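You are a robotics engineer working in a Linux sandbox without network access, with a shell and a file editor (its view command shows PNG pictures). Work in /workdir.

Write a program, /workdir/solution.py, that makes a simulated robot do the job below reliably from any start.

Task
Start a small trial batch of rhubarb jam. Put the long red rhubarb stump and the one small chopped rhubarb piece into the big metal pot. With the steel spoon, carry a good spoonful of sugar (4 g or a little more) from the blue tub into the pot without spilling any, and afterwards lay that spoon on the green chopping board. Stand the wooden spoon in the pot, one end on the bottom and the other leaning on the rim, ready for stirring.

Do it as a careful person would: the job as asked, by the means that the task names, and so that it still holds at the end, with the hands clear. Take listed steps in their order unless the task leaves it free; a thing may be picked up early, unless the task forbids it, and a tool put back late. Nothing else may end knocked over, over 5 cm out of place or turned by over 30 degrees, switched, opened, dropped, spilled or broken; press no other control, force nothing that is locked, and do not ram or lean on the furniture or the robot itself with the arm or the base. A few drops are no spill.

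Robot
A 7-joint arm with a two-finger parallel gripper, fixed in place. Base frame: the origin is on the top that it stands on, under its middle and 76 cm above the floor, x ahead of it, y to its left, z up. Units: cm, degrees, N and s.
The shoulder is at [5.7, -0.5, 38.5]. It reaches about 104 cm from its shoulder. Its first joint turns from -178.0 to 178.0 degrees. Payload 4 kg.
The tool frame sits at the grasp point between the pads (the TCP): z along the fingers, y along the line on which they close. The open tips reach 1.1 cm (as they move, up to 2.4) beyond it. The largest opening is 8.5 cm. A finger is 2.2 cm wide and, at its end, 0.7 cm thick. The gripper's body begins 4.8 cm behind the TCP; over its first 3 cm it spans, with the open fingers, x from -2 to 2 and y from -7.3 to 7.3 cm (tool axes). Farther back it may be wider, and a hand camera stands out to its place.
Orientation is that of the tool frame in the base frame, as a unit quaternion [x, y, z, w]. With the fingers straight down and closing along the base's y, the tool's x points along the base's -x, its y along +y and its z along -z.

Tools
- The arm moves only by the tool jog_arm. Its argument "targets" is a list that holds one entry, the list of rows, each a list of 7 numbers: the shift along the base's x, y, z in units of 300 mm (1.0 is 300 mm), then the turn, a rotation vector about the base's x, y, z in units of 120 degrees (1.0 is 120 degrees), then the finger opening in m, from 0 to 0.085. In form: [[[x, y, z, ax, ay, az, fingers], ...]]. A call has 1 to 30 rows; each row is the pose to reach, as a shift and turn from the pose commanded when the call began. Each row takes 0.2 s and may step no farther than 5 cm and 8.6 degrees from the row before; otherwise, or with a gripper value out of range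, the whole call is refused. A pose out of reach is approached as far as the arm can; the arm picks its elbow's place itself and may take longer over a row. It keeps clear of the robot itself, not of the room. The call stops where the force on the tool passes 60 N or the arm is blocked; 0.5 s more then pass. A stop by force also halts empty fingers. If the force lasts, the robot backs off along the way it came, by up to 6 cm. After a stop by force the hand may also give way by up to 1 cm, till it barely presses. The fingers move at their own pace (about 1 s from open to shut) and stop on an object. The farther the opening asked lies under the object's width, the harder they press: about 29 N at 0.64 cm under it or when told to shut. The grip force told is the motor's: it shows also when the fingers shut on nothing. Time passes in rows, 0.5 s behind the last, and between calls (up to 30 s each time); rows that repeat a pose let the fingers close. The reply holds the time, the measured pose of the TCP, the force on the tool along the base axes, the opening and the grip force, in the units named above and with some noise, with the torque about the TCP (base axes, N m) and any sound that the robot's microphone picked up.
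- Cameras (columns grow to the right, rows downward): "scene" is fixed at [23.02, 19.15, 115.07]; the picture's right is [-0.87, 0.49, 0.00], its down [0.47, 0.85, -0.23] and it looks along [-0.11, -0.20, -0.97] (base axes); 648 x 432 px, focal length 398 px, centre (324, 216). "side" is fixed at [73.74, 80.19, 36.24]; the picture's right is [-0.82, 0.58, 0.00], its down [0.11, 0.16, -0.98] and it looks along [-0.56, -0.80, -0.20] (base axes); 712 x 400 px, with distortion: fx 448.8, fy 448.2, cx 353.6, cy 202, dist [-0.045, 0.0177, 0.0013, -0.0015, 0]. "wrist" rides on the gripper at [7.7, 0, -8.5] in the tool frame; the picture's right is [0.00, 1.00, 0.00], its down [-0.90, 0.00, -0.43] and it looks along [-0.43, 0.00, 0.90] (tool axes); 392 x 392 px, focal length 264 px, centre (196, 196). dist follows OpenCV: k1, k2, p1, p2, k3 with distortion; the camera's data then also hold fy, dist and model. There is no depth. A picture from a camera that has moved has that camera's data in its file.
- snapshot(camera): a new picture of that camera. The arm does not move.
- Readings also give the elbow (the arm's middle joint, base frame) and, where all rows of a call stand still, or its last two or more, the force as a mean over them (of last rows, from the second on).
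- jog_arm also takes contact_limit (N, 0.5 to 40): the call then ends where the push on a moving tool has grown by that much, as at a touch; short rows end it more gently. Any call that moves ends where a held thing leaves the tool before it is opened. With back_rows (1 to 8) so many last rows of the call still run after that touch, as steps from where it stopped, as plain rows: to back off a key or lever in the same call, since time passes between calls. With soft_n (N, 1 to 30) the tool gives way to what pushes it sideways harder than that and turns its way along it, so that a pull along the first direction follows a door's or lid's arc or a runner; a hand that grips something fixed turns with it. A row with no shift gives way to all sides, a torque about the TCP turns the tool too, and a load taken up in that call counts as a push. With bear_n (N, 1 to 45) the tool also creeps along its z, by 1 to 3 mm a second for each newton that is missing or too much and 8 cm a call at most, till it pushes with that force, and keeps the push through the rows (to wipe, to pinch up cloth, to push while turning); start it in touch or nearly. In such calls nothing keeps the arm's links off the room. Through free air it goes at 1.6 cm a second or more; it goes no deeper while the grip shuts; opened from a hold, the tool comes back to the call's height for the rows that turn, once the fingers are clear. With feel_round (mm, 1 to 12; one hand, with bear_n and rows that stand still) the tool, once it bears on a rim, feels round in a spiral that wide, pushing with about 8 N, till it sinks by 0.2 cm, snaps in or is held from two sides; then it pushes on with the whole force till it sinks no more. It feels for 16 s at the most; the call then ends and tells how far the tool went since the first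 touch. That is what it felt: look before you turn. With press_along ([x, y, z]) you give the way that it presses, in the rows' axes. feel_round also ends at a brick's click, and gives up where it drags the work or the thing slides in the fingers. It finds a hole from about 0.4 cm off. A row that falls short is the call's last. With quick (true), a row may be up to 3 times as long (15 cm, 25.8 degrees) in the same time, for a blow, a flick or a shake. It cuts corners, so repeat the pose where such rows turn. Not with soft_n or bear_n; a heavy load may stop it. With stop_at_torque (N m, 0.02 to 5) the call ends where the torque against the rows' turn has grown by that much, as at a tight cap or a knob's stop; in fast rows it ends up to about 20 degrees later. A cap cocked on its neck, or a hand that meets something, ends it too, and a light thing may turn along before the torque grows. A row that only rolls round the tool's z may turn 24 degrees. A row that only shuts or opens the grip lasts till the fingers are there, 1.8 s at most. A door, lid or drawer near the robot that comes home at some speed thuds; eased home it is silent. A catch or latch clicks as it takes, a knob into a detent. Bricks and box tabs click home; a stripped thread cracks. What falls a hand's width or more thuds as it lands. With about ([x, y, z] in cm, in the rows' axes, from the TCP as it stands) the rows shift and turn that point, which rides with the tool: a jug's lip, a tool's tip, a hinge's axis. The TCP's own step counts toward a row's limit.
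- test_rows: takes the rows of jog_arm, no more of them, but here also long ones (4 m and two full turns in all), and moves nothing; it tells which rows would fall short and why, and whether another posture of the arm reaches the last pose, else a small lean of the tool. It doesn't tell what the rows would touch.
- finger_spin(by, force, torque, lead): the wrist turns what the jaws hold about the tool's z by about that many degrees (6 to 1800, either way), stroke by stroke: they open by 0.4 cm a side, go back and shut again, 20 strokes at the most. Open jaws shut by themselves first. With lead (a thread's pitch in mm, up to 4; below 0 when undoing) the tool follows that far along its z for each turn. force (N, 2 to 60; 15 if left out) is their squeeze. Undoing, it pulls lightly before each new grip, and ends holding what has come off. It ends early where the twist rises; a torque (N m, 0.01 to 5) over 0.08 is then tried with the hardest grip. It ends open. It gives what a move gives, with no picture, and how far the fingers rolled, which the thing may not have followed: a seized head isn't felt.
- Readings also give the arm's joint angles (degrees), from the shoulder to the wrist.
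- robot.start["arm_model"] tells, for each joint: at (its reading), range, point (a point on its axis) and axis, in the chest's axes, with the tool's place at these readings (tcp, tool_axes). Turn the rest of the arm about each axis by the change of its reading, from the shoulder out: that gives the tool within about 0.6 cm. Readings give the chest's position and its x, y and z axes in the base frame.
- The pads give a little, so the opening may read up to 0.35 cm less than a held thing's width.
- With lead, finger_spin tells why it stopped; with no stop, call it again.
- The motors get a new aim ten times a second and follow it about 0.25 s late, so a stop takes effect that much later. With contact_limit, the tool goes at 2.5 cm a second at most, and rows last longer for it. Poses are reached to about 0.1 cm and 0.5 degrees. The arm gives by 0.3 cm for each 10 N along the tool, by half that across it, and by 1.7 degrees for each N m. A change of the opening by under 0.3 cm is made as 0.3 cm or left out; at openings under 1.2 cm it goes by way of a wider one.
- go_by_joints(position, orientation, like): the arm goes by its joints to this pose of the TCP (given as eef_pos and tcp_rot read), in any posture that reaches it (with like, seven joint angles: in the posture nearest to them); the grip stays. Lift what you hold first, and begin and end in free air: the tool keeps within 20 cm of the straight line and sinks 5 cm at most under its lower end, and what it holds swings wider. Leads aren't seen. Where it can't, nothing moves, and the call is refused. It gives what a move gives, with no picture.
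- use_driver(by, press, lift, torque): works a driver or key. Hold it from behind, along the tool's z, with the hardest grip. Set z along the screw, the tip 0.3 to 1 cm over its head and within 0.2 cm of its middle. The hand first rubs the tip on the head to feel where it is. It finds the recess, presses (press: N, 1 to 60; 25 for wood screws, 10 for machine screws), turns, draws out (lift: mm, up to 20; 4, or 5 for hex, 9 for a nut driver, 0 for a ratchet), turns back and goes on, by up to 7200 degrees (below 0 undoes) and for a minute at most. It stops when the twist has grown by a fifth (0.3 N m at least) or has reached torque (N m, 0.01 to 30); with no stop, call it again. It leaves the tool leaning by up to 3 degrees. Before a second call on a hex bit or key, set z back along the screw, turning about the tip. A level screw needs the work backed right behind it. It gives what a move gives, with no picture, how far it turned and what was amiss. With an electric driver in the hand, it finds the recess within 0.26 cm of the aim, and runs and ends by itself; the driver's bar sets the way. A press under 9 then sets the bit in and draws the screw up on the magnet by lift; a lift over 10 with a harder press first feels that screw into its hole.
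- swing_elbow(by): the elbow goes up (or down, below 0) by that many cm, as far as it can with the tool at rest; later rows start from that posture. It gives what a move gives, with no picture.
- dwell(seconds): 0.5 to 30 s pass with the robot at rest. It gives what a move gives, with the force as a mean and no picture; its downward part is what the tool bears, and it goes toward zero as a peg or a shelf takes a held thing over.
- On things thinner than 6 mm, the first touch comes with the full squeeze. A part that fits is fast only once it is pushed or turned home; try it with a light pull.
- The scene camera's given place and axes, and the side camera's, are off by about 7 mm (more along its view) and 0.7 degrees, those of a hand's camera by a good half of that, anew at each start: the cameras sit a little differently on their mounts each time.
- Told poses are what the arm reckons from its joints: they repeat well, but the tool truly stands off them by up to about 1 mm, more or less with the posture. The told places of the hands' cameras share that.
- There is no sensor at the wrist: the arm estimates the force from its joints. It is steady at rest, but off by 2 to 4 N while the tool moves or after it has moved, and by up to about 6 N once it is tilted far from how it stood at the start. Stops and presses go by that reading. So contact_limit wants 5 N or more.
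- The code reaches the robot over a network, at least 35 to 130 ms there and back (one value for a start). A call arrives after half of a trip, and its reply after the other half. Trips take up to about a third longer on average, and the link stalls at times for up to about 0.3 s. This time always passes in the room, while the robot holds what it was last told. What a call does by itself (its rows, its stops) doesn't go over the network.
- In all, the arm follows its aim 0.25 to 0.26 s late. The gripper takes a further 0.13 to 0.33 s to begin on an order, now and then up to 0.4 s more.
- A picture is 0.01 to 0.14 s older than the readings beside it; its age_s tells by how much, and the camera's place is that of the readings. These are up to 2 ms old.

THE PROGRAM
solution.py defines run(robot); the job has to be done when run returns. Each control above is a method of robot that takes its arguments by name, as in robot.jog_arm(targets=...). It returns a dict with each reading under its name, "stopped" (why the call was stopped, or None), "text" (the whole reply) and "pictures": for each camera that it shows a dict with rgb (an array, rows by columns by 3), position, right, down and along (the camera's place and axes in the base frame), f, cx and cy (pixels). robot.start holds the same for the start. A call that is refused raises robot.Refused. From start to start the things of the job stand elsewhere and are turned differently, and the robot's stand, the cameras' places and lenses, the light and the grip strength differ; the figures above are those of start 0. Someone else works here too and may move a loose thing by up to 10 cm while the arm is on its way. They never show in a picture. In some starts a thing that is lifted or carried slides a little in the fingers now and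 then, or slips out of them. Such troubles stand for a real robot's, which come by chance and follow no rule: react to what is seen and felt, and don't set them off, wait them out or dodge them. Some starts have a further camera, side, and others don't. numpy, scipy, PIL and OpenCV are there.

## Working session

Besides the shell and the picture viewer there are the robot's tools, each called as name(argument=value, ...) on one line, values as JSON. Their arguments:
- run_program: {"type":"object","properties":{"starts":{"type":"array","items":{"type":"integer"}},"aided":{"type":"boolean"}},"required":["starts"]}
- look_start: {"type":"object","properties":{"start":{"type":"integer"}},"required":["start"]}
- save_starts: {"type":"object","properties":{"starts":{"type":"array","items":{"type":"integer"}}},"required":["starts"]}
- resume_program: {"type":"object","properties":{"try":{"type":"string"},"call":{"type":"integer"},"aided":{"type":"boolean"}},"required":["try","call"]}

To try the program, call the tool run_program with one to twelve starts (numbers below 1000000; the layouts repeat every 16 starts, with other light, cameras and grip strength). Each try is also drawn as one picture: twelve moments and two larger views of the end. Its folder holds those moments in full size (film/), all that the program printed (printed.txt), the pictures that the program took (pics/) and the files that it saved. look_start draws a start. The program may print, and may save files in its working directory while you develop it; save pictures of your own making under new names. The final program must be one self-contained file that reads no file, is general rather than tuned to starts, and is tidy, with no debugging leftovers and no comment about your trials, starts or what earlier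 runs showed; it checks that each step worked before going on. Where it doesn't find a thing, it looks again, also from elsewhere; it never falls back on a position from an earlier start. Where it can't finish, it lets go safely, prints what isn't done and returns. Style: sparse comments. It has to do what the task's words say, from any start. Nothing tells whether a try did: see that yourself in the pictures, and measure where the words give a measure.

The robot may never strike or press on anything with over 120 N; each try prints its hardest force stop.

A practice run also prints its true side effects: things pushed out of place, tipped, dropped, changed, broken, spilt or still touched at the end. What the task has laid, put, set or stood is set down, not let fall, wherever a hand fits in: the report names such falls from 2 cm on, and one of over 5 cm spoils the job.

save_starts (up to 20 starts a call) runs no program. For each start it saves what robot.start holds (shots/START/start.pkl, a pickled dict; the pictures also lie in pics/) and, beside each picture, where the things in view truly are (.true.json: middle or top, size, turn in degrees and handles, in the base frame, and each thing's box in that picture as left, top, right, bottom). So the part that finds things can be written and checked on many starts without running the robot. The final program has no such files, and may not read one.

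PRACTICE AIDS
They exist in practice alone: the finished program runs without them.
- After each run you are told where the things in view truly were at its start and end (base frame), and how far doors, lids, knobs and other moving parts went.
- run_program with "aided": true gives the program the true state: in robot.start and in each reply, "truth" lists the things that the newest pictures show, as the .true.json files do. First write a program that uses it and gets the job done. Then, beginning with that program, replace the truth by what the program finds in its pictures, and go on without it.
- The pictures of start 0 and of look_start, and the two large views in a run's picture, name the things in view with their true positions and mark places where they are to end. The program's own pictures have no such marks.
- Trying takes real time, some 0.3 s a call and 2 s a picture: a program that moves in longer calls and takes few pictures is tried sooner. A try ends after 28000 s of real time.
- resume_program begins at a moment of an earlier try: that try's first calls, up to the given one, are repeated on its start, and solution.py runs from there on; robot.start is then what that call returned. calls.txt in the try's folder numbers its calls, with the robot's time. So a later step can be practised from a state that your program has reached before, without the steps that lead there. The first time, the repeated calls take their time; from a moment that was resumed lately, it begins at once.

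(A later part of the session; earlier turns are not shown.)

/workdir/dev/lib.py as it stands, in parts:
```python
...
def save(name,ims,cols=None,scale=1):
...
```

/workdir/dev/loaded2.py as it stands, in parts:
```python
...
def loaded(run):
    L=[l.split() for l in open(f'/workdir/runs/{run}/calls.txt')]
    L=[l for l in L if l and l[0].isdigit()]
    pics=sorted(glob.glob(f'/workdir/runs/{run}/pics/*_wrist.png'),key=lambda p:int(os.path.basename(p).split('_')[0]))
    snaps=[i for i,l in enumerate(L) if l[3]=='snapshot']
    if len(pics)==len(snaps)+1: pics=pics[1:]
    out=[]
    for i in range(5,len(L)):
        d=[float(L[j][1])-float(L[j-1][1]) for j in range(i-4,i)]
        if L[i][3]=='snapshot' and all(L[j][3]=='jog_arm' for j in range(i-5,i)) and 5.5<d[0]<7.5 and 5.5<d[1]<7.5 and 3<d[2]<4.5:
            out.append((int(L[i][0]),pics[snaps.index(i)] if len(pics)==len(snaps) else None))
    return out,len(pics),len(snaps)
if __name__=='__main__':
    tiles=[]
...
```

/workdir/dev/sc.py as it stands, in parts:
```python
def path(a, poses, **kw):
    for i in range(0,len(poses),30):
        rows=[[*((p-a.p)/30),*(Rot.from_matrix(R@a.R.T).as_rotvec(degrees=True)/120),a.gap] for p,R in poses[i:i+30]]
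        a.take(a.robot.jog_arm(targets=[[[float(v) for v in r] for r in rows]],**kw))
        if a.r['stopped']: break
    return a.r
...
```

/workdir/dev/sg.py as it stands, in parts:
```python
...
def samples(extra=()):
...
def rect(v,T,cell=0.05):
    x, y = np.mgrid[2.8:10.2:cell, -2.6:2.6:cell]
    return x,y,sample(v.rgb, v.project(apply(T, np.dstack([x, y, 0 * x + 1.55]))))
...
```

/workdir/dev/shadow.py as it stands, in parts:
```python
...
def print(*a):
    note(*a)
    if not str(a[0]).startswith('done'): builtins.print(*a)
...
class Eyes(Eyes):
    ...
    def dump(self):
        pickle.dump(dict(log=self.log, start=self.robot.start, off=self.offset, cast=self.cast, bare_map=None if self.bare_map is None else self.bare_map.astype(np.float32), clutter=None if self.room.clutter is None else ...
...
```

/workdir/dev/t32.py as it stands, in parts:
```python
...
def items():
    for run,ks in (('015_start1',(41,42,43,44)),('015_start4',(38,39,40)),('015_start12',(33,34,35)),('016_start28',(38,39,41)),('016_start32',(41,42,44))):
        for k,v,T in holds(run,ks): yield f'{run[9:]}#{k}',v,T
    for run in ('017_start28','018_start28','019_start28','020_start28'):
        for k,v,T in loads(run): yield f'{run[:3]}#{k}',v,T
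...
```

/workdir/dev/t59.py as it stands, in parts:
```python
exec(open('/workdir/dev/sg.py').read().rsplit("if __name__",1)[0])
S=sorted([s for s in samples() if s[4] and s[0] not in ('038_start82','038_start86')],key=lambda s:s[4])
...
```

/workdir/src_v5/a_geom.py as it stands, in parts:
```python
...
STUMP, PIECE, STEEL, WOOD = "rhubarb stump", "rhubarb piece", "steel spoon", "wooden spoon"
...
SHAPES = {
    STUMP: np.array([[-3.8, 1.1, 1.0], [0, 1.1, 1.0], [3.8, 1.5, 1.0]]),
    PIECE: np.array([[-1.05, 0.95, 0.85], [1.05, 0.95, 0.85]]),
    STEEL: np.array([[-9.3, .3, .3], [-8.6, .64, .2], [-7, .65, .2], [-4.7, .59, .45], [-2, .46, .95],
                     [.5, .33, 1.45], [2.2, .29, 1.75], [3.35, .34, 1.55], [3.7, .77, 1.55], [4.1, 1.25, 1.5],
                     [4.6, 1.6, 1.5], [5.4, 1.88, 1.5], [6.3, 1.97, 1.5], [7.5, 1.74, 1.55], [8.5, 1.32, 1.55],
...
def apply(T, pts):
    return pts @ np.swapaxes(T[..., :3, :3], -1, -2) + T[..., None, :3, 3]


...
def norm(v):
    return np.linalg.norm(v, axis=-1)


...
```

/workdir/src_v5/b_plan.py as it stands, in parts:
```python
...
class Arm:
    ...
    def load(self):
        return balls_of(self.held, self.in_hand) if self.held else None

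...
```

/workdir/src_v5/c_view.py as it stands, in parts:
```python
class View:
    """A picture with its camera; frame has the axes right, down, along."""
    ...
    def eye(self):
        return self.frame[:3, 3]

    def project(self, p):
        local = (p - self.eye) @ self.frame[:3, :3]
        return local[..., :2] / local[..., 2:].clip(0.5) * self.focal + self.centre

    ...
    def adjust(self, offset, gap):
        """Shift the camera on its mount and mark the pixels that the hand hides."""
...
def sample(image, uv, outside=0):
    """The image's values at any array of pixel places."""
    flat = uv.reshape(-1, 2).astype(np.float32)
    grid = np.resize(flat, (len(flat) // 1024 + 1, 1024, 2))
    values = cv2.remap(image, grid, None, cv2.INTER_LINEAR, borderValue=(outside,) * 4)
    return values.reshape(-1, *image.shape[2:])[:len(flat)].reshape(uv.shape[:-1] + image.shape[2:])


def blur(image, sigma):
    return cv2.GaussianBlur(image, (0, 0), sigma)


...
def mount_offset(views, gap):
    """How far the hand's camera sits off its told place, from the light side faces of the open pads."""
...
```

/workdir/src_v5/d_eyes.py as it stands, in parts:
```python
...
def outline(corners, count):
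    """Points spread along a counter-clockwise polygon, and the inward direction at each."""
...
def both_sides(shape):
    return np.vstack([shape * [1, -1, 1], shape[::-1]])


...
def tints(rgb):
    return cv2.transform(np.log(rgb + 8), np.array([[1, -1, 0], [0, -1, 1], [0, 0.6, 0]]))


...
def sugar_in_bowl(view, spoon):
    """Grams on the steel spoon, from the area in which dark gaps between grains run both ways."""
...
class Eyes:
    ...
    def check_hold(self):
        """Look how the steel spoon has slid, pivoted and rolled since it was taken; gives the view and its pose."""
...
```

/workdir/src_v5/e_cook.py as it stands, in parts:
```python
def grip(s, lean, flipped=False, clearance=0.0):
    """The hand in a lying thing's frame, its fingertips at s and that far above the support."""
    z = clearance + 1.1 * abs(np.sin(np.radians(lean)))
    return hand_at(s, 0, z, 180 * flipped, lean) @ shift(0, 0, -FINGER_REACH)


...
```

```bash
cd /workdir && cat src/a_geom.py; cat dev/build_shadow.sh; cat dev/shadow.py 2>/dev/null | head -120
```

```text
"""Start a trial batch of rhubarb jam. Lengths are in cm, angles in degrees, poses are 4 x 4 matrices."""
import contextlib
import itertools
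import time

import cv2
import numpy as np
from scipy import ndimage
from scipy.sparse.csgraph import connected_components
from scipy.spatial import cKDTree
from scipy.spatial.transform import Rotation as Rot

STUMP, PIECE, STEEL, WOOD = "rhubarb stump", "rhubarb piece", "steel spoon", "wooden spoon"
POT, TUB, BOARD = "pot", "sugar tub", "chopping board"
HANDLES, TABLE, FLESH = "pot handles", "table", "cut face"
RHUBARB = (STUMP, PIECE)

POT_R, POT_LIP, POT_H, POT_FLOOR = 11.5, 12.05, 16.0, 0.5
TUB_R, TUB_LIP, TUB_H = 6.1, 6.33, 14.5
BOARD_H = 0.8
BOARD_HALF = np.array([14.9, 10.15])

# Outlines of the things as they lie: place along the length, half width, height of that edge.
SHAPES = {
    STUMP: np.array([[-3.8, 1.1, 1.0], [0, 1.1, 1.0], [3.8, 1.5, 1.0]]),
    PIECE: np.array([[-1.05, 0.95, 0.85], [1.05, 0.95, 0.85]]),
    STEEL: np.array([[-9.3, .3, .3], [-8.6, .64, .2], [-7, .65, .2], [-4.7, .59, .45], [-2, .46, .95],
                     [.5, .33, 1.45], [2.2, .29, 1.75], [3.35, .34, 1.55], [3.7, .77, 1.55], [4.1, 1.25, 1.5],
                     [4.6, 1.6, 1.5], [5.4, 1.88, 1.5], [6.3, 1.97, 1.5], [7.5, 1.74, 1.55], [8.5, 1.32, 1.55],
                     [9.1, .9, 1.55], [9.4, .5, 1.55]]),
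    WOOD: np.array([[-14.95, .55, .6], [5.8, .55, .7], [7, 1.1, .9], [8.5, 2.05, 1.1], [10.8, 2.4, 1.2],
                    [13, 1.95, 1.3], [14.4, 1.1, 1.3], [14.95, .4, 1.3]]),
}
STEEL_TIP = np.array([9.45, 0, 1.15])
WOOD_TIP = np.array([14.8, 0, 0.8])

BASE_AXIS = np.array([6.0, 0.0])
FINGER_REACH = 2.35
OPEN = 8.5
CARRY_Z = 7.0
TRAVEL_Z = 18.0
SURVEY_Z = 56.0

# The fingers' opening on the way to a thing, and the least and most that they may read once they hold it.
GRASPS = {STUMP: (5.5, 1.2, 4.2), PIECE: (5.0, 1.2, 3.2), STEEL: (3.6, 0.35, 1.6), WOOD: (3.8, 0.6, 1.8)}
BY_THE_ENDS = (OPEN, 5.5, 8.2)
# The steel spoon's tip as it is emptied into a vessel: ahead, height, pitch.
POURS = {POT: np.array([(0, 27, 0), (0, 17, 8), (0, 12, 30), (0, 11, 62), (-0.5, 11.5, 95)]),
         TUB: np.array([(2, 22, 0), (2, 18.5, 20), (1, 16, 45), (0, 14, 62), (-0.5, 14, 75)])}
LEAST_SUGAR, MOST_SUGAR = 4.6, 8.0
EXIT_PITCH = 46


class Setback(Exception):
    """A step went wrong and may be tried again."""


class NoWay(Setback):
    """The arm can't get there."""


def shift(x, y=None, z=None):
    T = np.eye(4)
    T[:3, 3] = x if y is None else (x, y, z)
    return T


def spin(axis, deg):
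    T = np.eye(4)
    i, j = (axis + 1) % 3, (axis + 2) % 3
    T[i, i] = T[j, j] = np.cos(np.radians(deg))
    T[j, i] = np.sin(np.radians(deg))
    T[i, j] = -T[j, i]
    return T


def placed(x, y, z, yaw=0.0, pitch=0.0):
    return shift(x, y, z) @ spin(2, yaw) @ spin(1, pitch)


def poses_of(x, y, z, yaw=0.0, pitch=0.0, roll=0.0):
    """Like placed, for arrays."""
    values = np.column_stack(np.broadcast_arrays(x, y, z, yaw, pitch, roll))
    T = np.tile(np.eye(4), (len(values), 1, 1))
    T[:, :3, 3], T[:, :3, :3] = values[:, :3], Rot.from_euler("ZYX", values[:, 3:], degrees=True).as_matrix()
    return T


def hand_at(x, y, z, yaw, lean=0.0):
    """Fingers down with the camera on the side of yaw; lean swings the fingertips to that side."""
    return placed(x, y, z, yaw, -lean) @ spin(0, 180)


def raised(T, dz):
    return shift(0, 0, dz) @ T


def apply(T, pts):
    return pts @ np.swapaxes(T[..., :3, :3], -1, -2) + T[..., None, :3, 3]


def yaw_of(T):
    return np.degrees(np.arctan2(T[1, 0], T[0, 0]))


def heading(deg):
    return np.stack([np.cos(np.radians(deg)), np.sin(np.radians(deg))], -1)


def wrap(deg):
    return (deg + 180) % 360 - 180


def norm(v):
    return np.linalg.norm(v, axis=-1)


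def between(A, B, step, turn):
    """Poses after A up to B, for one pair or a batch, in steps no longer than given."""
    A, B = A.reshape(-1, 4, 4), B.reshape(-1, 4, 4)
    move = B[:, :3, 3] - A[:, :3, 3]
    swing = Rot.from_matrix(B[:, :3, :3] @ A[:, :3, :3].transpose(0, 2, 1)).as_rotvec()
    n = int(np.ceil(max(norm(move).max() / step, np.degrees(norm(swing).max()) / turn, 1e-6)))
    out = np.repeat(A[:, None], n, 1)
    for k in range(n):
        out[:, k, :3, 3] += move * (k + 1) / n
        out[:, k, :3, :3] = Rot.from_rotvec(swing * (k + 1) / n).as_matrix() @ A[:, :3, :3]
    return out


def section(name, s):
    shape = SHAPES[name]
    return np.interp(s, shape[:, 0], shape[:, 1]), np.interp(s, shape[:, 0], shape[:, 2])


def balls_of(name, T):
    """A thing at pose T as balls: x, y, z, radius."""
    half = SHAPES[name][-1, 0]
    s = np.linspace(0.7 - half, half - 0.7, int(half) + 2)
    width, height = section(name, s)
    return np.column_stack([apply(T, np.column_stack([s, 0 * s, height])), width])


def leaning(pot, feet, bearings):
    """Poses of the wooden spoon with its tip on the pot's bottom at feet and its handle on the rim."""
    past = (feet * heading(bearings)).sum(-1)
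    run, rise = past + np.sqrt(POT_R ** 2 - norm(feet) ** 2 + past ** 2) - 0.3, POT_H - POT_FLOOR
    pitch = np.degrees(np.arctan2(rise, run) + np.arcsin(WOOD_TIP[2] / np.hypot(rise, run)))
    return poses_of(*(pot[:2, 3] + feet).T, POT_FLOOR, bearings, pitch) @ shift(-WOOD_TIP)
cd /workdir; cat src/[a-d]_*.py dev/shadow.py src/e_cook.py > solution.py


import pickle, time, builtins
TRUE = {STUMP: 'rhubarb stump', PIECE: 'rhubarb piece', STEEL: 'spoon', WOOD: 'wooden spoon', POT: 'stock pot', TUB: 'sugar tub', BOARD: 'chopping board'}
def note(*a):
    with open('shadow.txt', 'a') as f: builtins.print(*a, file=f)
def print(*a):
    note(*a)
    if not str(a[0]).startswith('done'): builtins.print(*a)
def true_pose(name, truth):
    for t in truth:
        if t['name'] == TRUE[name]:
            T = placed(t['centre'][0], t['centre'][1], t['foot_top_z'][0], t['yaw'])
            return T @ shift(0, 1.75, 0) if name == BOARD else T
def err(name,T,G):
    if T is None or G is None: return 'none'
    if name==STUMP: G=G@shift(0,.35,0)
    E=np.linalg.inv(G)@T; p={PIECE:90,BOARD:180,POT:180}.get(name,360)
    return f'dx {E[0,3]:5.2f} dy {E[1,3]:5.2f} dz {E[2,3]:5.2f} yaw {(yaw_of(E)+p/2)%p-p/2:6.1f}' if name not in (TUB,) else f'dx {T[0,3]-G[0,3]:5.2f} dy {T[1,3]-G[1,3]:5.2f}'
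class Tap:
    def __init__(s, robot): s.robot, s.count = robot, 0
    def __getattr__(s, n):
        f = getattr(s.robot, n)
        if n not in ('jog_arm', 'snapshot', 'go_by_joints', 'dwell'): return f
        def g(**k):
            s.count += 1; s.last = f(**k); return s.last
        return g
class Arm(Arm):
    def __init__(self, robot, room): super().__init__(Tap(robot), room)
class Eyes(Eyes):
    def __init__(self, robot, arm, room):
        super().__init__(arm.robot, arm, room); self.log = []
        np.set_printoptions(precision=2, suppress=True, linewidth=200)
    def dump(self):
        pickle.dump(dict(log=self.log, start=self.robot.start, off=self.offset, cast=self.cast, bare_map=None if self.bare_map is None else self.bare_map.astype(np.float32), clutter=None if self.room.clutter is None else self.room.clutter.data), open('log.pkl', 'wb'))
    def shoot(self):
        v = super().shoot(); r = self.robot.last
        t = r.get('truth', [])
        v.truth = t['things'] if isinstance(t, dict) else t
        v.entry = dict(view=r['pictures']['wrist'], pose=self.arm.pose.copy(), q=self.arm.q.copy(), call=self.robot.count, gap=self.arm.gap, truth=v.truth, held=self.arm.held, in_hand=self.arm.in_hand, as_taken=self.arm.as_taken, use=[], things=dict(self.things))
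        v.k = len(self.log); self.log.append(v.entry); self.last = v; v.tag = f'  {v.k:3}/{self.robot.count:<3}'
        if v.k > 20: self.dump()
        return v
    def calibrate(self, views):
        super().calibrate(views)
        for v in views: v.entry['use'].append(('survey',))
        note('  offset', self.offset, 'cast', self.cast)
    def find(self, name, views, near=None, reach=85):
        ok = super().find(name, views, near, reach)
        for v in views: v.entry['use'].append(('find', name, near, reach))
        note(views[-1 if len(views) == 4 else 0].tag + 'v' * (len(views) == 4), f'{name:15} {self.hunch[1]:.2f}', err(name, self.things.get(name), true_pose(name, sum([v.truth for v in views[::-1]], []))) if ok else 'NOT FOUND ' + err(name, self.hunch[0], true_pose(name, sum([v.truth for v in views[::-1]], []))), '' if near is None or not ok else np.array(apart(near, self.things[name])))
        return ok
    def check_hold(self):
        before = self.arm.in_hand
        v, T = super().check_hold()
        v.entry['use'].append(('hold',)); v.entry['fit'] = T
        E = np.linalg.inv(before) @ self.arm.in_hand
        note(v.tag, f'hold gap {self.arm.gap} change', E[:3, 3], round(np.degrees(np.arcsin(-E[2, 0])), 1), 'roll', round(np.degrees(np.arcsin(E[2, 1]))), 'true centre', [((np.linalg.inv(v.hand @ self.arm.in_hand) @ [*t['centre'], 1])[:3], t['tilt']) for t in v.truth if t['name'] == 'spoon'])
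        return v, T
    def sugar_level(self, views):
        for v in views: v.entry['use'].append(('level',))
        z = super().sugar_level(views); note('  level', z)
        return z
    def sugar_on_spoon(self):
        g = super().sugar_on_spoon(); self.last.entry['use'].append(('load', g)); self.dump(); note(self.last.tag, f'load {g:.1f}')
        return g
```

```bash
cd /workdir && cat runs/041_start1211/pics/197_wrist.json; echo; cat > dev/sg2.py <<'EOF'
exec(open('/workdir/dev/sg.py').read().rsplit("if __name__",1)[0])
exec(open('/workdir/dev/loaded2.py').read().rsplit("if __name__",1)[0])
W2={('041_start1211',184):5,('041_start1211',203):2,('041_start1212',127):6,('041_start1210',137):5}
if os.path.exists('/workdir/dev/weights2.json'): W2.update({(k.split(':')[0],int(k.split(':')[1])):v for k,v in json.load(open('/workdir/dev/weights2.json')).items()})
NOM=np.eye(4); NOM[:3,3]=[7.7,0,-8.5]; NOM[:3,:3]=Rot.from_matrix(np.column_stack([[0,1,0],[-0.9026,0,-0.4305],[-0.4305,0,0.9026]])).as_matrix()
def pic(p):
    d=json.load(open(p[:-4]+'.json')); d=dict(d); d['rgb']=np.asarray(Image.open(p).convert('RGB'))
    return d
def unaided(run):
    f=f'/tmp/sg2_{run}.pkl'
    if not os.path.exists(f):
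        pics=sorted(glob.glob(f'/workdir/runs/{run}/pics/*_wrist.png'))
        off=mount_offset([View(pic(p),NOM) for p in pics[1:22]],8.53)
        S=[]
        for k,p in loaded(run)[0]:
            v=View(pic(p),NOM); v.adjust(off,0.7)
            best=None
            for s,lean in itertools.product((-1.3,-2),(35,40,45)):
                class A: pass
                e=Eyes.__new__(Eyes); e.arm=A(); e.arm.as_taken=np.linalg.inv(grip(s,lean,0,0.15)); e.arm.gap=0.7; e.arm.grams=0; e.roll=0; e.shoot=lambda:v
                _,T=e.check_hold()
                points, inward = outline(both_sides(SHAPES[STEEL][4:]), 130)
                image = np.where(v.usable[..., None], blur(tints(v.rgb), .77), np.float32("nan"))
                a,b=(sample(image,v.project(apply(T,points+q*inward)),np.nan) for q in (.07,-.07))
                sc=np.nanmean(np.tanh(norm(a-b)/.35))
                if best is None or sc>best[0]: best=(sc,T)
            S.append((k,v.__dict__,best[1]))
        pickle.dump(S,open(f,'wb'))
    out=[]
    for k,vd,T in pickle.load(open(f,'rb')):
        v=View.__new__(View); v.__dict__=vd
        out.append((f'{run}:{k}',v,T,None,W2.get((run,k))))
    return out
def everything():
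    out=[s for s in samples() if s[4]]
    for d in sorted(glob.glob('/workdir/runs/041_start*')): out+=unaided(os.path.basename(d))
    return out
if __name__=='__main__':
    ims=[]
    for run,v,T,g,w in sorted([s for s in everything() if s[4]],key=lambda s:s[4]):
        im=cv2.resize(rect(v,T)[2][::-1].clip(0,255).astype(np.uint8),None,fx=2.4,fy=2.4,interpolation=cv2.INTER_CUBIC)
        cv2.putText(im,f'{run[9:]} {w} ({sugar_in_bowl(v,T):.1f})',(2,345),0,.6,(0,255,0),2); ims.append(im)
    save('pick',ims,7)
    for run,v,T,g,w in everything():
        if run.startswith('041'): print(run,w,round(sugar_in_bowl(v,T),1))
EOF
python3 dev/sg2.py
```

```text
{"position": [26.8, -20.61, 37.88], "right": [-0.492, 0.8696, 0.0402], "down": [0.8194, 0.4783, -0.316], "along": [-0.294, -0.1226, -0.9479], "f": 264.0, "cx": 196.0, "cy": 196.0, "age_s": 0.035}
041_start1201:137 None 5.2
041_start1202:145 None 5.6
041_start1203:138 None 5.0
041_start1204:119 None 5.2
041_start1205:138 None 6.0
041_start1206:137 None 5.1
041_start1207:140 None 5.6
041_start1208:168 None 5.6
041_start1209:137 None 4.3
041_start1209:144 None 5.7
041_start1210:137 5 4.8
041_start1211:163 None 4.7
041_start1211:170 None 3.7
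041_start1211:177 None 2.9
041_start1211:184 5 3.2
041_start1211:203 2 3.3
041_start1212:120 None 4.3
041_start1212:127 6 7.9
```

View /workdir/pics/pick.png

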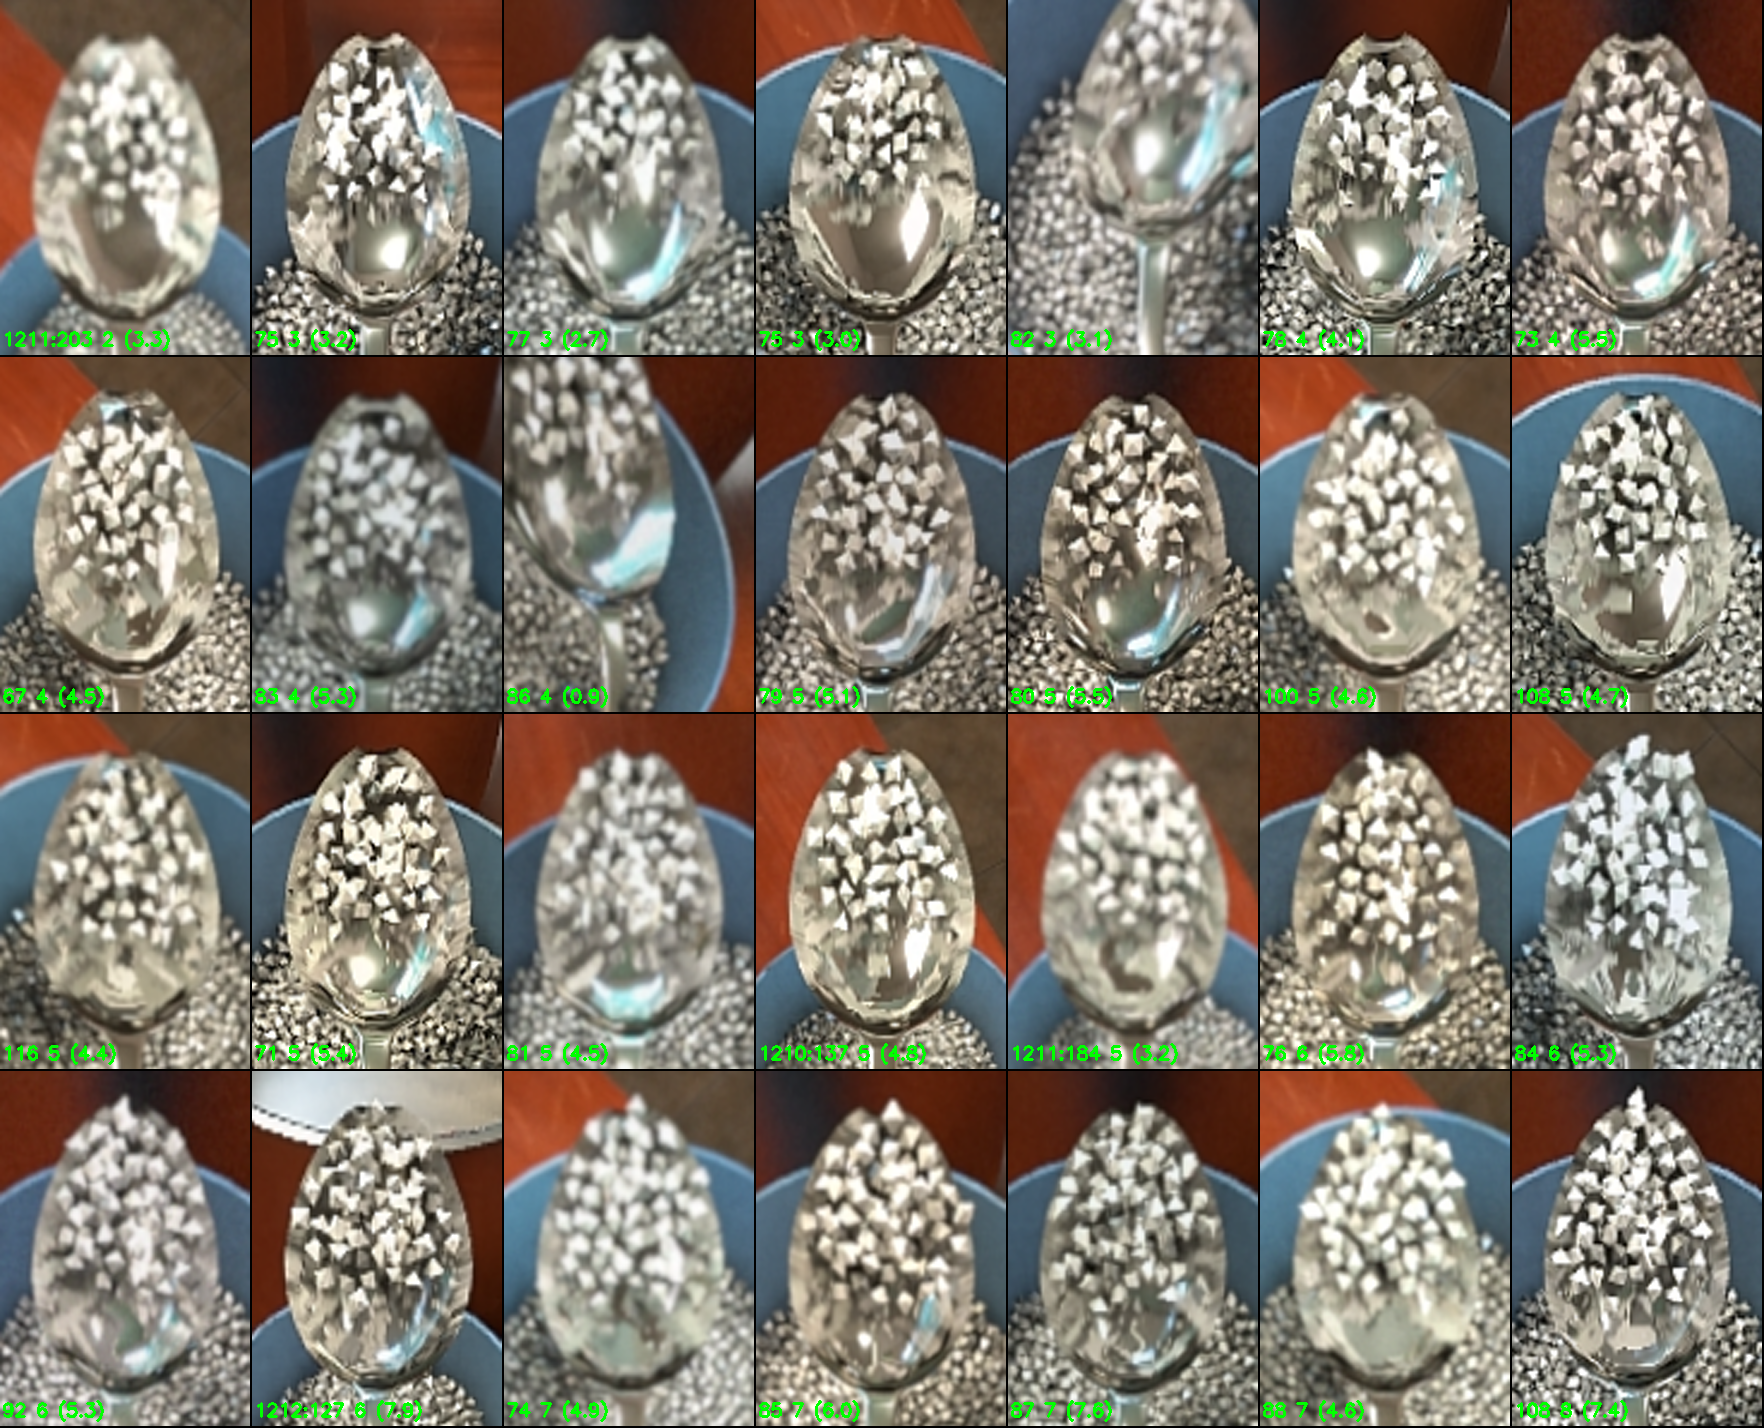

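```bash
cd /workdir && nproc && cat > dev/u1.py <<'EOF'
exec(open('/workdir/dev/sg2.py').read().rsplit("if __name__",1)[0])
S=[s for s in everything() if s[0] not in('038_start82','038_start86')]
def sharp(v,T):
    x,y,im=rect(v,T); g=np.log(im.min(2)+25)
    m=(abs(y)<1.0)&(x>6.3)&(x<8.4)
    a,b,c=blur(g,.7),blur(g,1.6),blur(g,4)
    return (a-b)[m].std()/(b-c)[m].std(), (b-c)[m].std(), norm(T[:3,3]-v.eye)
for run,v,T,g,w in S:
    e=sugar_in_bowl(v,T)
    print(f'{run:22} w {w} est {e:.1f} ratio {e/w if w else 0:.2f}',np.round(sharp(v,T),3))
EOF
python3 dev/u1.py | sort -k8
```

```text
2
041_start1211:184      w 5 est 3.2 ratio 0.64 [ 0.56  0.14 14.86]
038_start83            w 4 est 5.3 ratio 1.31 [ 0.57  0.14 14.33]
041_start1211:163      w None est 4.7 ratio 0.00 [ 0.58  0.12 14.86]
041_start1211:203      w 2 est 3.3 ratio 1.63 [ 0.59  0.14 15.13]
037_start74            w 7 est 4.9 ratio 0.70 [ 0.61  0.12 14.04]
041_start1211:170      w None est 3.7 ratio 0.00 [ 0.61  0.13 14.87]
041_start1206:137      w None est 5.1 ratio 0.00 [ 0.61  0.15 14.35]
041_start1203:138      w None est 5.0 ratio 0.00 [ 0.61  0.17 14.51]
037_start116           w 5 est 4.4 ratio 0.88 [ 0.61  0.17 14.75]
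038_start85            w 7 est 6.0 ratio 0.85 [ 0.61  0.18 13.69]
038_start81            w 5 est 4.5 ratio 0.91 [ 0.62  0.11 14.3 ]
037_start92            w 6 est 5.3 ratio 0.88 [ 0.62  0.13 13.69]
041_start1211:177      w None est 2.9 ratio 0.00 [ 0.65  0.12 14.86]
037_start77            w 3 est 2.7 ratio 0.91 [ 0.65  0.14 14.61]
037_start79            w 5 est 5.1 ratio 1.02 [ 0.66  0.19 14.42]
041_start1209:137      w None est 4.3 ratio 0.00 [ 0.67  0.17 14.27]
041_start1201:137      w None est 5.2 ratio 0.00 [ 0.67  0.2  14.23]
037_start100           w 5 est 4.6 ratio 0.93 [ 0.69  0.16 14.53]
041_start1209:144      w None est 5.7 ratio 0.00 [ 0.69  0.17 14.24]
038_start88            w 7 est 4.6 ratio 0.66 [ 0.7   0.13 13.94]
041_start1202:145      w None est 5.6 ratio 0.00 [ 0.7   0.16 14.73]
041_start1208:168      w None est 5.6 ratio 0.00 [ 0.71  0.14 15.12]
041_start1205:138      w None est 6.0 ratio 0.00 [ 0.71  0.16 15.07]
038_start87            w 7 est 7.6 ratio 1.08 [ 0.71  0.16 15.19]
041_start1204:119      w None est 5.2 ratio 0.00 [ 0.71  0.17 15.06]
038_start73            w 4 est 5.5 ratio 1.39 [ 0.71  0.18 13.43]
041_start1207:140      w None est 5.6 ratio 0.00 [ 0.76  0.18 15.01]
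038_start67            w 4 est 4.5 ratio 1.13 [ 0.77  0.18 13.21]
037_start80            w 5 est 5.5 ratio 1.11 [ 0.77  0.21 14.12]
037_start84            w 6 est 5.3 ratio 0.89 [ 0.78  0.17 14.08]
037_start76            w 6 est 5.8 ratio 0.96 [ 0.78  0.18 14.65]
041_start1212:120      w None est 4.3 ratio 0.00 [ 0.79  0.2  15.07]
037_start108           w 5 est 4.7 ratio 0.93 [ 0.79  0.22 14.49]
037_start75            w 3 est 3.2 ratio 1.07 [ 0.8   0.18 14.7 ]
041_start1210:137      w 5 est 4.8 ratio 0.97 [ 0.81  0.18 13.82]
037_start78            w 4 est 4.1 ratio 1.02 [ 0.81  0.19 13.69]
038_start75            w 3 est 3.0 ratio 1.01 [ 0.82  0.19 15.02]
038_start71            w 5 est 5.4 ratio 1.08 [ 0.83  0.22 13.83]
041_start1212:127      w 6 est 7.9 ratio 1.31 [ 0.84  0.18 15.32]
038_start108           w 8 est 7.4 ratio 0.92 [ 0.88  0.2  14.41]
```

```bash
cd /workdir && cat > dev/u2.py <<'EOF'
exec(open('/workdir/dev/sg2.py').read().rsplit("if __name__",1)[0])
ims=[]
for run in ['041_start1210','041_start1211','041_start1212','041_start1203']:
    pics=sorted(glob.glob(f'/workdir/runs/{run}/pics/*_wrist.png'))
    last=loaded(run)[0][-1][1]; i=pics.index(last)
    for p in (pics[i+2],pics[-2],pics[-1]):
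        ims.append(pic(p)['rgb'])
save('pick',ims,3,1.3)
EOF
python3 dev/u2.py
```

```text
(no output)
```

View /workdir/pics/pick.png

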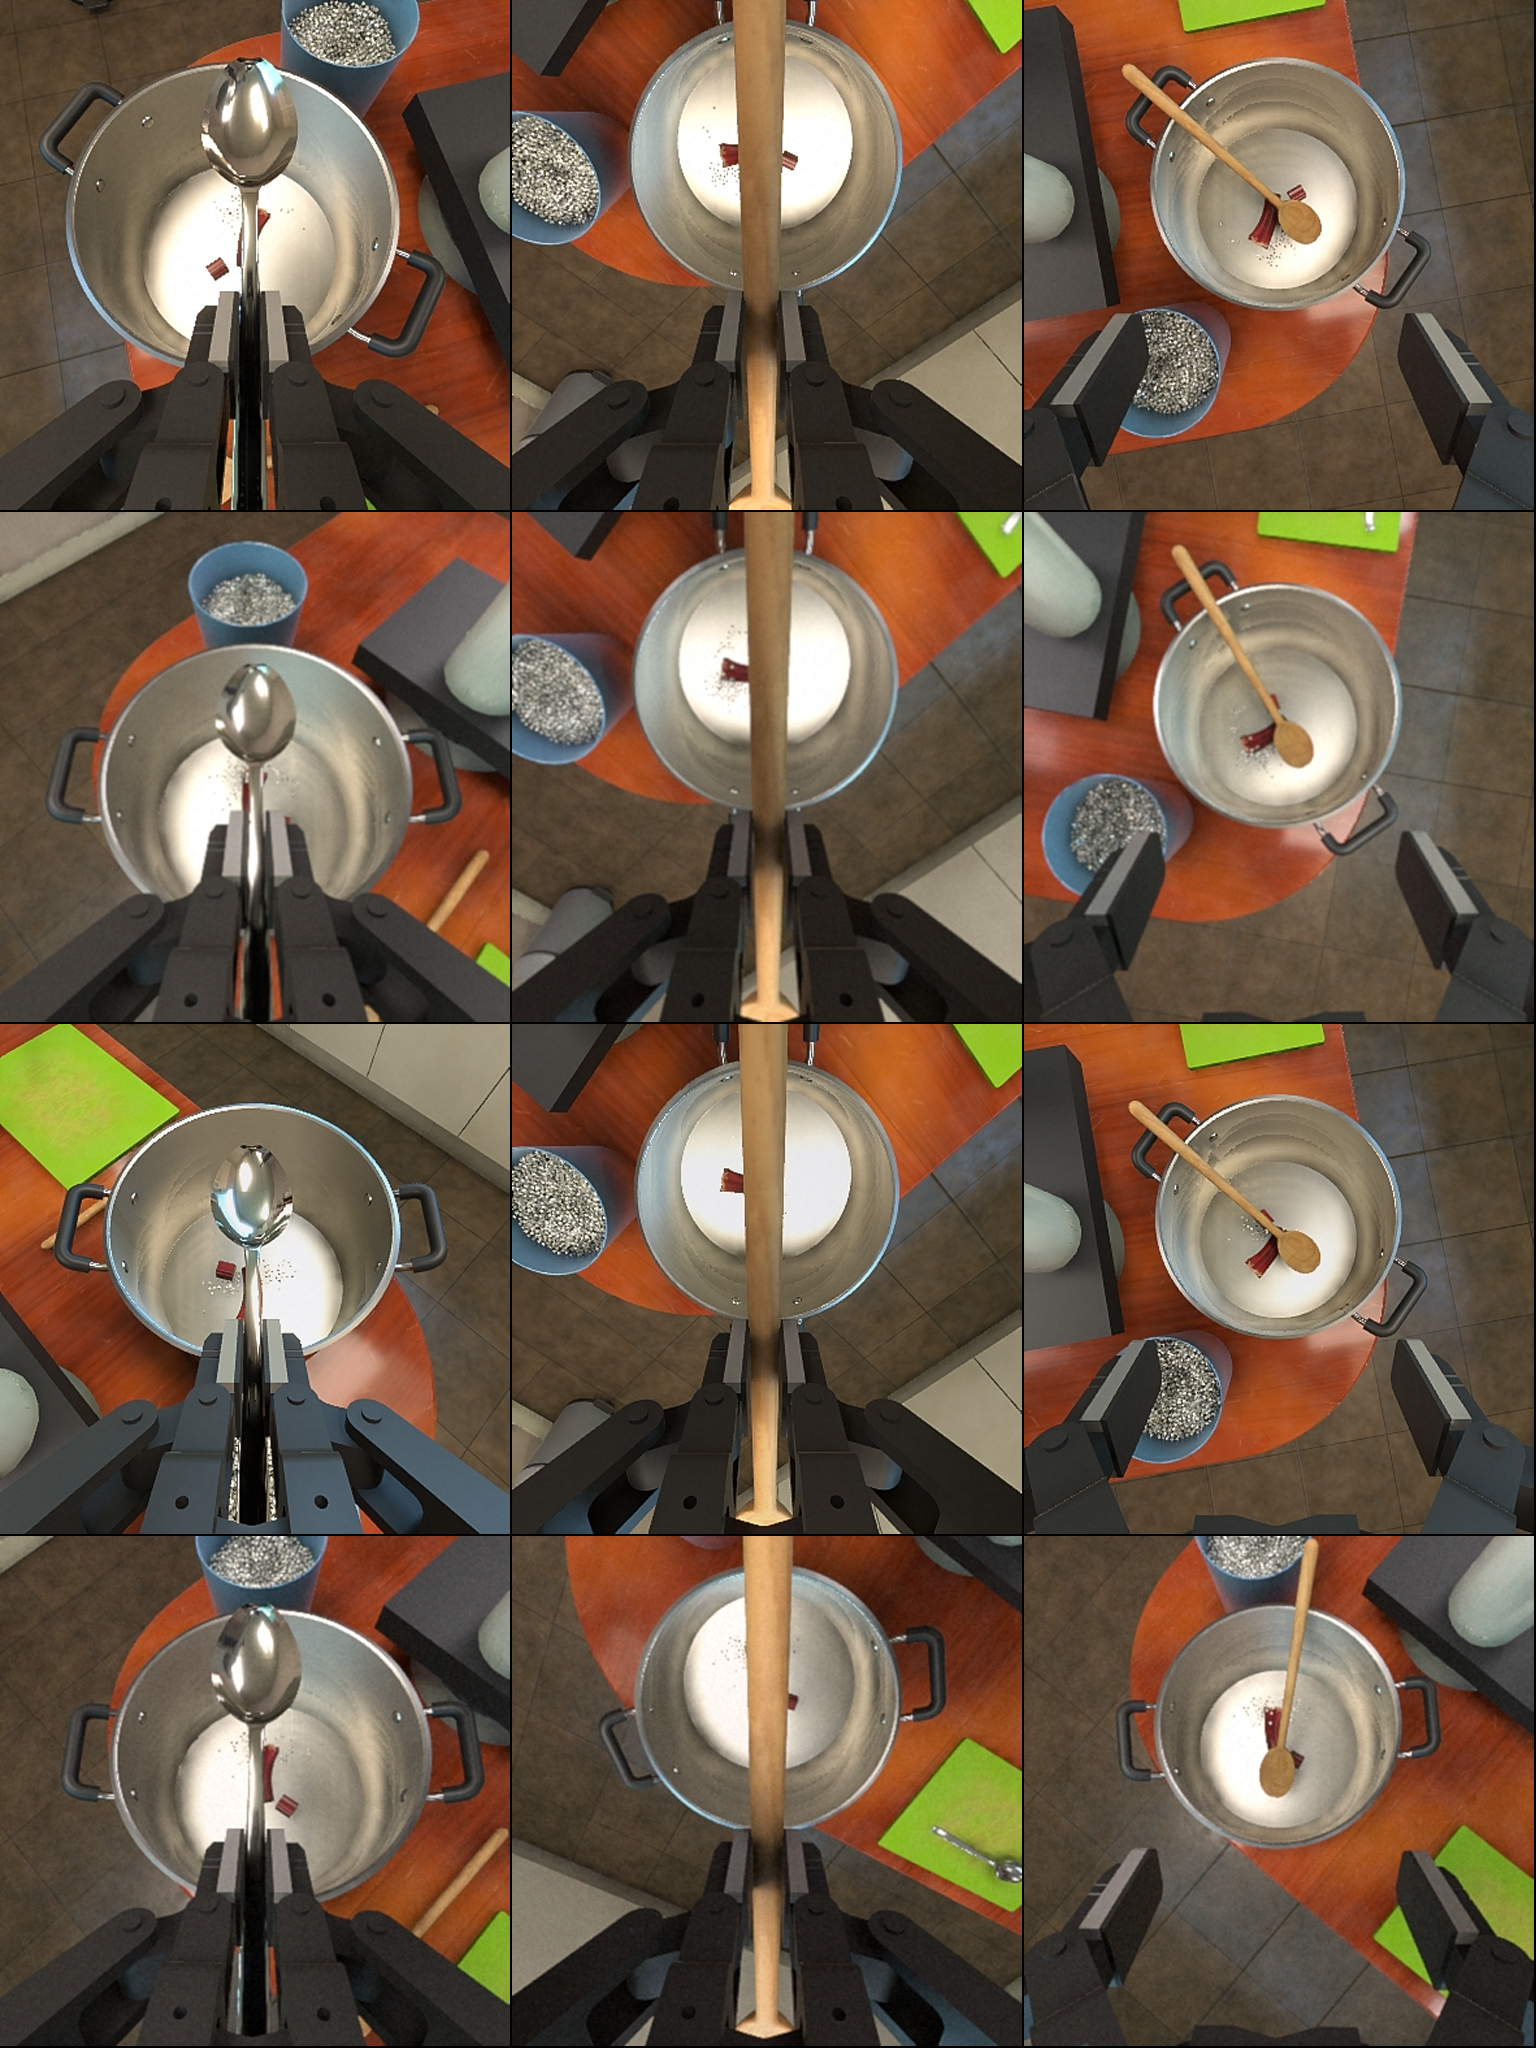

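```bash
cd /workdir && cat > dev/u3.py <<'EOF'
exec(open('/workdir/dev/sg2.py').read().rsplit("if __name__",1)[0])
for run,w in W.items():
    t=open(f'/workdir/runs/{run}/shadow.txt').read().splitlines()
    print(run,'W',w,[l for l in t if l.startswith('pitch') or 'level' in l or 'setback' in l])
    for l in t:
        if 'hold' in l: print('      ',l[:75])
EOF
python3 dev/u3.py
```

```text
037_start74 W 7 ['pitch 47', '  level 9.972122109233652', 'setback: the steel spoon has been moved']
          30/91  hold gap 0.91 change [-0.    0.06  0.  ] -0.0 roll 2 true centre 
          32/97  hold gap 0.91 change [0. 0. 0.] 0.0 roll 0 true centre [(array([ 
          33/102 hold gap 0.91 change [0. 0. 0.] 0.0 roll 0 true centre [(array([ 
037_start75 W 3 ['pitch 51', '  level 10.034266057376431', 'setback: the steel spoon slipped out of the fingers', 'setback: the steel spoon slipped out of the fingers', 'setback: the steel spoon slipped out of the fingers', 'setback: the steel spoon slipped out of the fingers', 'setback: the steel spoon slipped out of the fingers']
          29/83  hold gap 0.92 change [-0.01  0.31  0.04] -0.3 roll 13 true centre
          59/175 hold gap 0.92 change [-0.04 -0.34 -0.02] 1.7 roll -15 true centre
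          62/194 hold gap 0.96 change [-0.01 -0.37  0.05] -0.4 roll -16 true centr
          71/248 hold gap 0.92 change [-0.    0.06  0.  ] -0.0 roll 2 true centre 
          73/255 hold gap 0.92 change [-0.   -0.03  0.  ] -0.0 roll -1 true centre
          74/260 hold gap 0.92 change [0. 0. 0.] -0.0 roll 0 true centre [(array([
037_start76 W 6 ['pitch 48', '  level 10.080041917544577', 'setback: the steel spoon has been moved']
          29/75  hold gap 0.93 change [-0.01  0.32  0.04] -0.3 roll 14 true centre
          32/94  hold gap 0.88 change [-0.01  0.32  0.04] -0.3 roll 14 true centre
          36/119 hold gap 0.93 change [-0.   -0.03  0.  ] -0.0 roll -1 true centre
          37/124 hold gap 0.93 change [0. 0. 0.] 0.0 roll 0 true centre [(array([-
037_start77 W 3 ['pitch 49', '  level 9.987072901570697']
          28/86  hold gap 0.92 change [-0.   -0.03  0.  ] -0.0 roll -1 true centre
          30/93  hold gap 0.92 change [-0.25  0.04 -0.2 ] 2.6 roll 1 true centre [
          31/98  hold gap 0.92 change [0.08 0.   0.07] 1.1 roll 0 true centre [(ar
037_start78 W 4 ['pitch 51', '  level 10.107940373344602', 'setback: the steel spoon has been moved']
          30/91  hold gap 0.92 change [0. 0. 0.] -0.0 roll 0 true centre [(array([
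          32/99  hold gap 0.88 change [-0.55 -0.03 -0.15] 1.2 roll -1 true centre 
          33/104 hold gap 0.88 change [0.15 0.   0.  ] 1.3 roll 0 true centre [(ar
037_start79 W 5 ['pitch 50', '  level 10.106365061279138']
          28/86  hold gap 0.93 change [0. 0. 0.] -0.0 roll 0 true centre [(array([
          30/94  hold gap 0.93 change [-0.   -0.03  0.  ] -0.0 roll -1 true centre
          31/99  hold gap 0.93 change [-0.  0.  0.] 0.0 roll 0 true centre [(array
037_start80 W 5 ['pitch 48', '  level 10.008827148439284']
          28/88  hold gap 0.92 change [-0.    0.03  0.  ] -0.0 roll 1 true centre 
          30/95  hold gap 0.92 change [-0.   -0.03  0.  ] -0.0 roll -1 true centre
          31/100 hold gap 0.92 change [ 0. -0.  0.] 0.0 roll 0 true centre [(array
037_start84 W 6 ['pitch 46', '  level 9.960831272750719']
          26/66  hold gap 0.93 change [-0.   -0.04  0.  ] -0.0 roll -2 true centre
          28/71  hold gap 0.93 change [-0.    0.01  0.  ] -0.0 roll 0 true centre 
          29/76  hold gap 0.93 change [-0. -0.  0.] 0.0 roll 0 true centre [(array
037_start92 W 6 ['pitch 47', '  level 9.921643666774626']
          26/66  hold gap 0.93 change [-0.   -0.02  0.  ] -0.0 roll -1 true centre
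          28/72  hold gap 0.93 change [-0.    0.02  0.  ] -0.0 roll 1 true centre 
          29/77  hold gap 0.93 change [0. 0. 0.] 0.0 roll 0 true centre [(array([-
037_start100 W 5 ['pitch 47', '  level 9.94876396632414']
          26/65  hold gap 0.92 change [-0.   -0.01  0.  ] -0.0 roll 0 true centre 
          28/70  hold gap 0.88 change [-0.    0.01  0.  ] -0.0 roll 0 true centre 
          29/75  hold gap 0.92 change [-0.  0.  0.] 0.0 roll 0 true centre [(array
037_start108 W 5 ['pitch 45', '  level 10.03122530910389', 'setback: the steel spoon slipped out of the fingers', 'setback: the steel spoon has slid in the fingers']
          26/66  hold gap 0.91 change [-0.   -0.03  0.  ] -0.0 roll -1 true centre
          30/80  hold gap 0.91 change [-0.01  0.32  0.04] -0.3 roll 14 true centre
          33/99  hold gap 0.91 change [-0.01  0.36  0.05] -0.4 roll 16 true centre
          37/124 hold gap 0.91 change [-0.01  0.39  0.06] -0.5 roll 17 true centre
          38/125 hold gap 0.91 change [0. 0. 0.] 0.0 roll 0 true centre [(array([ 
          41/145 hold gap 0.91 change [-0.01  0.34  0.04] -0.4 roll 15 true centre
          44/164 hold gap 0.91 change [-0.    0.03  0.  ] -0.0 roll 1 true centre 
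          46/169 hold gap 0.83 change [-0.74 -0.02 -0.28] 2.8 roll -1 true centre 
          47/174 hold gap 0.8 change [-0.62 -0.   -0.28] 1.9 roll 0 true centre [(
037_start116 W 5 ['pitch 47', '  level 9.979589061572499']
          26/66  hold gap 0.92 change [0. 0. 0.] 0.0 roll 0 true centre [(array([ 
          28/71  hold gap 0.92 change [-0.   -0.02  0.  ] -0.0 roll -1 true centre
          29/76  hold gap 0.92 change [-0.13  0.   -0.06] 2.2 roll 0 true centre [
038_start75 W 3 ['pitch 50', '  level 10.056787258302668']
          28/85  hold gap 0.92 change [-0.   -0.02  0.  ] -0.0 roll -1 true centre
          30/92  hold gap 0.85 change [-0.55  0.02 -0.37] 4.4 roll 1 true centre [
          31/97  hold gap 0.81 change [-0.41  0.   -0.17] 1.2 roll 0 true centre [
038_start108 W 8 ['pitch 45', '  level 10.213606452877418']
          26/66  hold gap 0.91 change [-0.   -0.02  0.  ] -0.0 roll -1 true centre
          28/72  hold gap 0.83 change [-0.7   0.02 -0.36] 4.5 roll 1 true centre [
          29/77  hold gap 0.83 change [-0.11 -0.   -0.01] -0.4 roll 0 true centre 
038_start71 W 5 ['pitch 47', '  level 10.024629033345205']
          28/86  hold gap 0.92 change [0. 0. 0.] 0.0 roll 0 true centre [(array([ 
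          30/94  hold gap 0.88 change [-0.36 -0.02 -0.23] 0.6 roll -1 true centre 
          31/99  hold gap 0.88 change [0.01 0.   0.08] 0.8 roll 0 true centre [(ar
038_start73 W 4 ['pitch 50', '  level 9.96069162583466', 'setback: the steel spoon has slid in the fingers', 'setback: the steel spoon has slid in the fingers', 'setback: the steel spoon has slid in the fingers']
          28/85  hold gap 0.92 change [-0.    0.06  0.  ] -0.0 roll 2 true centre 
          30/92  hold gap 0.92 change [-0.   -0.01  0.  ] -0.0 roll -1 true centre
          31/93  hold gap 0.92 change [-0.   -0.02  0.  ] -0.0 roll -1 true centre
          33/98  hold gap 0.92 change [0. 0. 0.] -0.0 roll 0 true centre [(array([
          34/99  hold gap 0.92 change [ 0. -0.  0.] -0.0 roll 0 true centre [(arra
          36/104 hold gap 0.92 change [ 0. -0.  0.] -0.0 roll 0 true centre [(arra
          37/105 hold gap 0.92 change [ 0. -0.  0.] -0.0 roll 0 true centre [(arra
          39/110 hold gap 0.92 change [ 0. -0.  0.] -0.0 roll 0 true centre [(arra
          40/115 hold gap 0.92 change [0. 0. 0.] -0.0 roll 0 true centre [(array([
038_start67 W 4 ['pitch 50', '  level 10.110060608850695']
          28/86  hold gap 0.94 change [-0. -0.  0.] -0.0 roll 0 true centre [(arra
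          30/91  hold gap 0.94 change [-0.    0.02  0.  ] -0.0 roll 1 true centre 
          31/96  hold gap 0.94 change [ 0. -0.  0.] -0.0 roll 0 true centre [(arra
038_start81 W 5 ['pitch 47', '  level 9.81756270487692']
          28/85  hold gap 0.92 change [-0.    0.02  0.  ] -0.0 roll 1 true centre 
          30/92  hold gap 0.92 change [-0.    0.02  0.  ] -0.0 roll 1 true centre 
          31/97  hold gap 0.92 change [-0. -0.  0.] 0.0 roll 0 true centre [(array
038_start82 W 3 ['pitch 47', '  level 9.945856678733719']
          28/88  hold gap 0.92 change [-0.  0.  0.] -0.0 roll 0 true centre [(arra
          30/95  hold gap 0.92 change [-0.   -0.02  0.  ] -0.0 roll -1 true centre
          31/100 hold gap 0.88 change [-2.06 -0.   -0.73] 7.1 roll 0 true centre [
038_start83 W 4 ['pitch 49', '  level 9.9570940620065', 'setback: the fingers missed the steel spoon']
          31/98  hold gap 0.94 change [-0.    0.06  0.  ] -0.0 roll 2 true centre 
          33/104 hold gap 0.94 change [-0.   -0.07  0.  ] -0.0 roll -3 true centre
          34/109 hold gap 0.94 change [0. 0. 0.] 0.0 roll 0 true centre [(array([ 
038_start85 W 7 ['pitch 46', '  level 9.972685267530348']
          28/84  hold gap 0.92 change [-0.    0.03  0.  ] -0.0 roll 1 true centre 
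          30/91  hold gap 0.92 change [-0.   -0.03  0.  ] -0.0 roll -1 true centre
          31/96  hold gap 0.92 change [ 0. -0.  0.] 0.0 roll 0 true centre [(array
038_start86 W 4 ['pitch 48', '  level 10.05214465217152', 'setback: the steel spoon has been moved', 'setback: no clear way for the arm', 'setback: no clear way for the arm']
          37/138 hold gap 0.92 change [-0.01 -0.35  0.05] -0.4 roll -15 true centr
          39/145 hold gap 0.92 change [-0.   -0.13  0.01] -0.1 roll -5 true centre
          40/150 hold gap 0.88 change [-1.    0.02 -0.48] 4.8 roll 0 true centre [
038_start87 W 7 ['pitch 49', '  level 10.153265849463022']
          28/85  hold gap 0.93 change [-0.   -0.06  0.  ] -0.0 roll -2 true centre
          30/92  hold gap 0.93 change [-0.   -0.01  0.  ] -0.0 roll -1 true centre
          31/97  hold gap 0.93 change [-0. -0.  0.] -0.0 roll 0 true centre [(arra
038_start88 W 7 ['pitch 46', '  level 9.851972927822192', 'setback: the steel spoon slipped out of the fingers', 'setback: the steel spoon slipped out of the fingers', 'setback: the steel spoon has slid in the fingers', 'setback: no clear way for the arm']
          34/113 hold gap 0.93 change [-0.01  0.36  0.05] -0.4 roll 16 true centre
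          36/119 hold gap 0.28 change [-3.49  0.79 -1.03] 10.3 roll 19 true centre
          37/120 hold gap 0.28 change [ 0.02 -0.    0.02] -0.0 roll 0 true centre 
          43/162 hold gap 0.93 change [-0.    0.03  0.  ] -0.0 roll 1 true centre 
          45/169 hold gap 0.87 change [-0.29  0.03 -0.12] 2.0 roll 1 true centre [
          46/174 hold gap 0.87 change [-0.32 -0.   -0.19] 1.0 roll 0 true centre [
```

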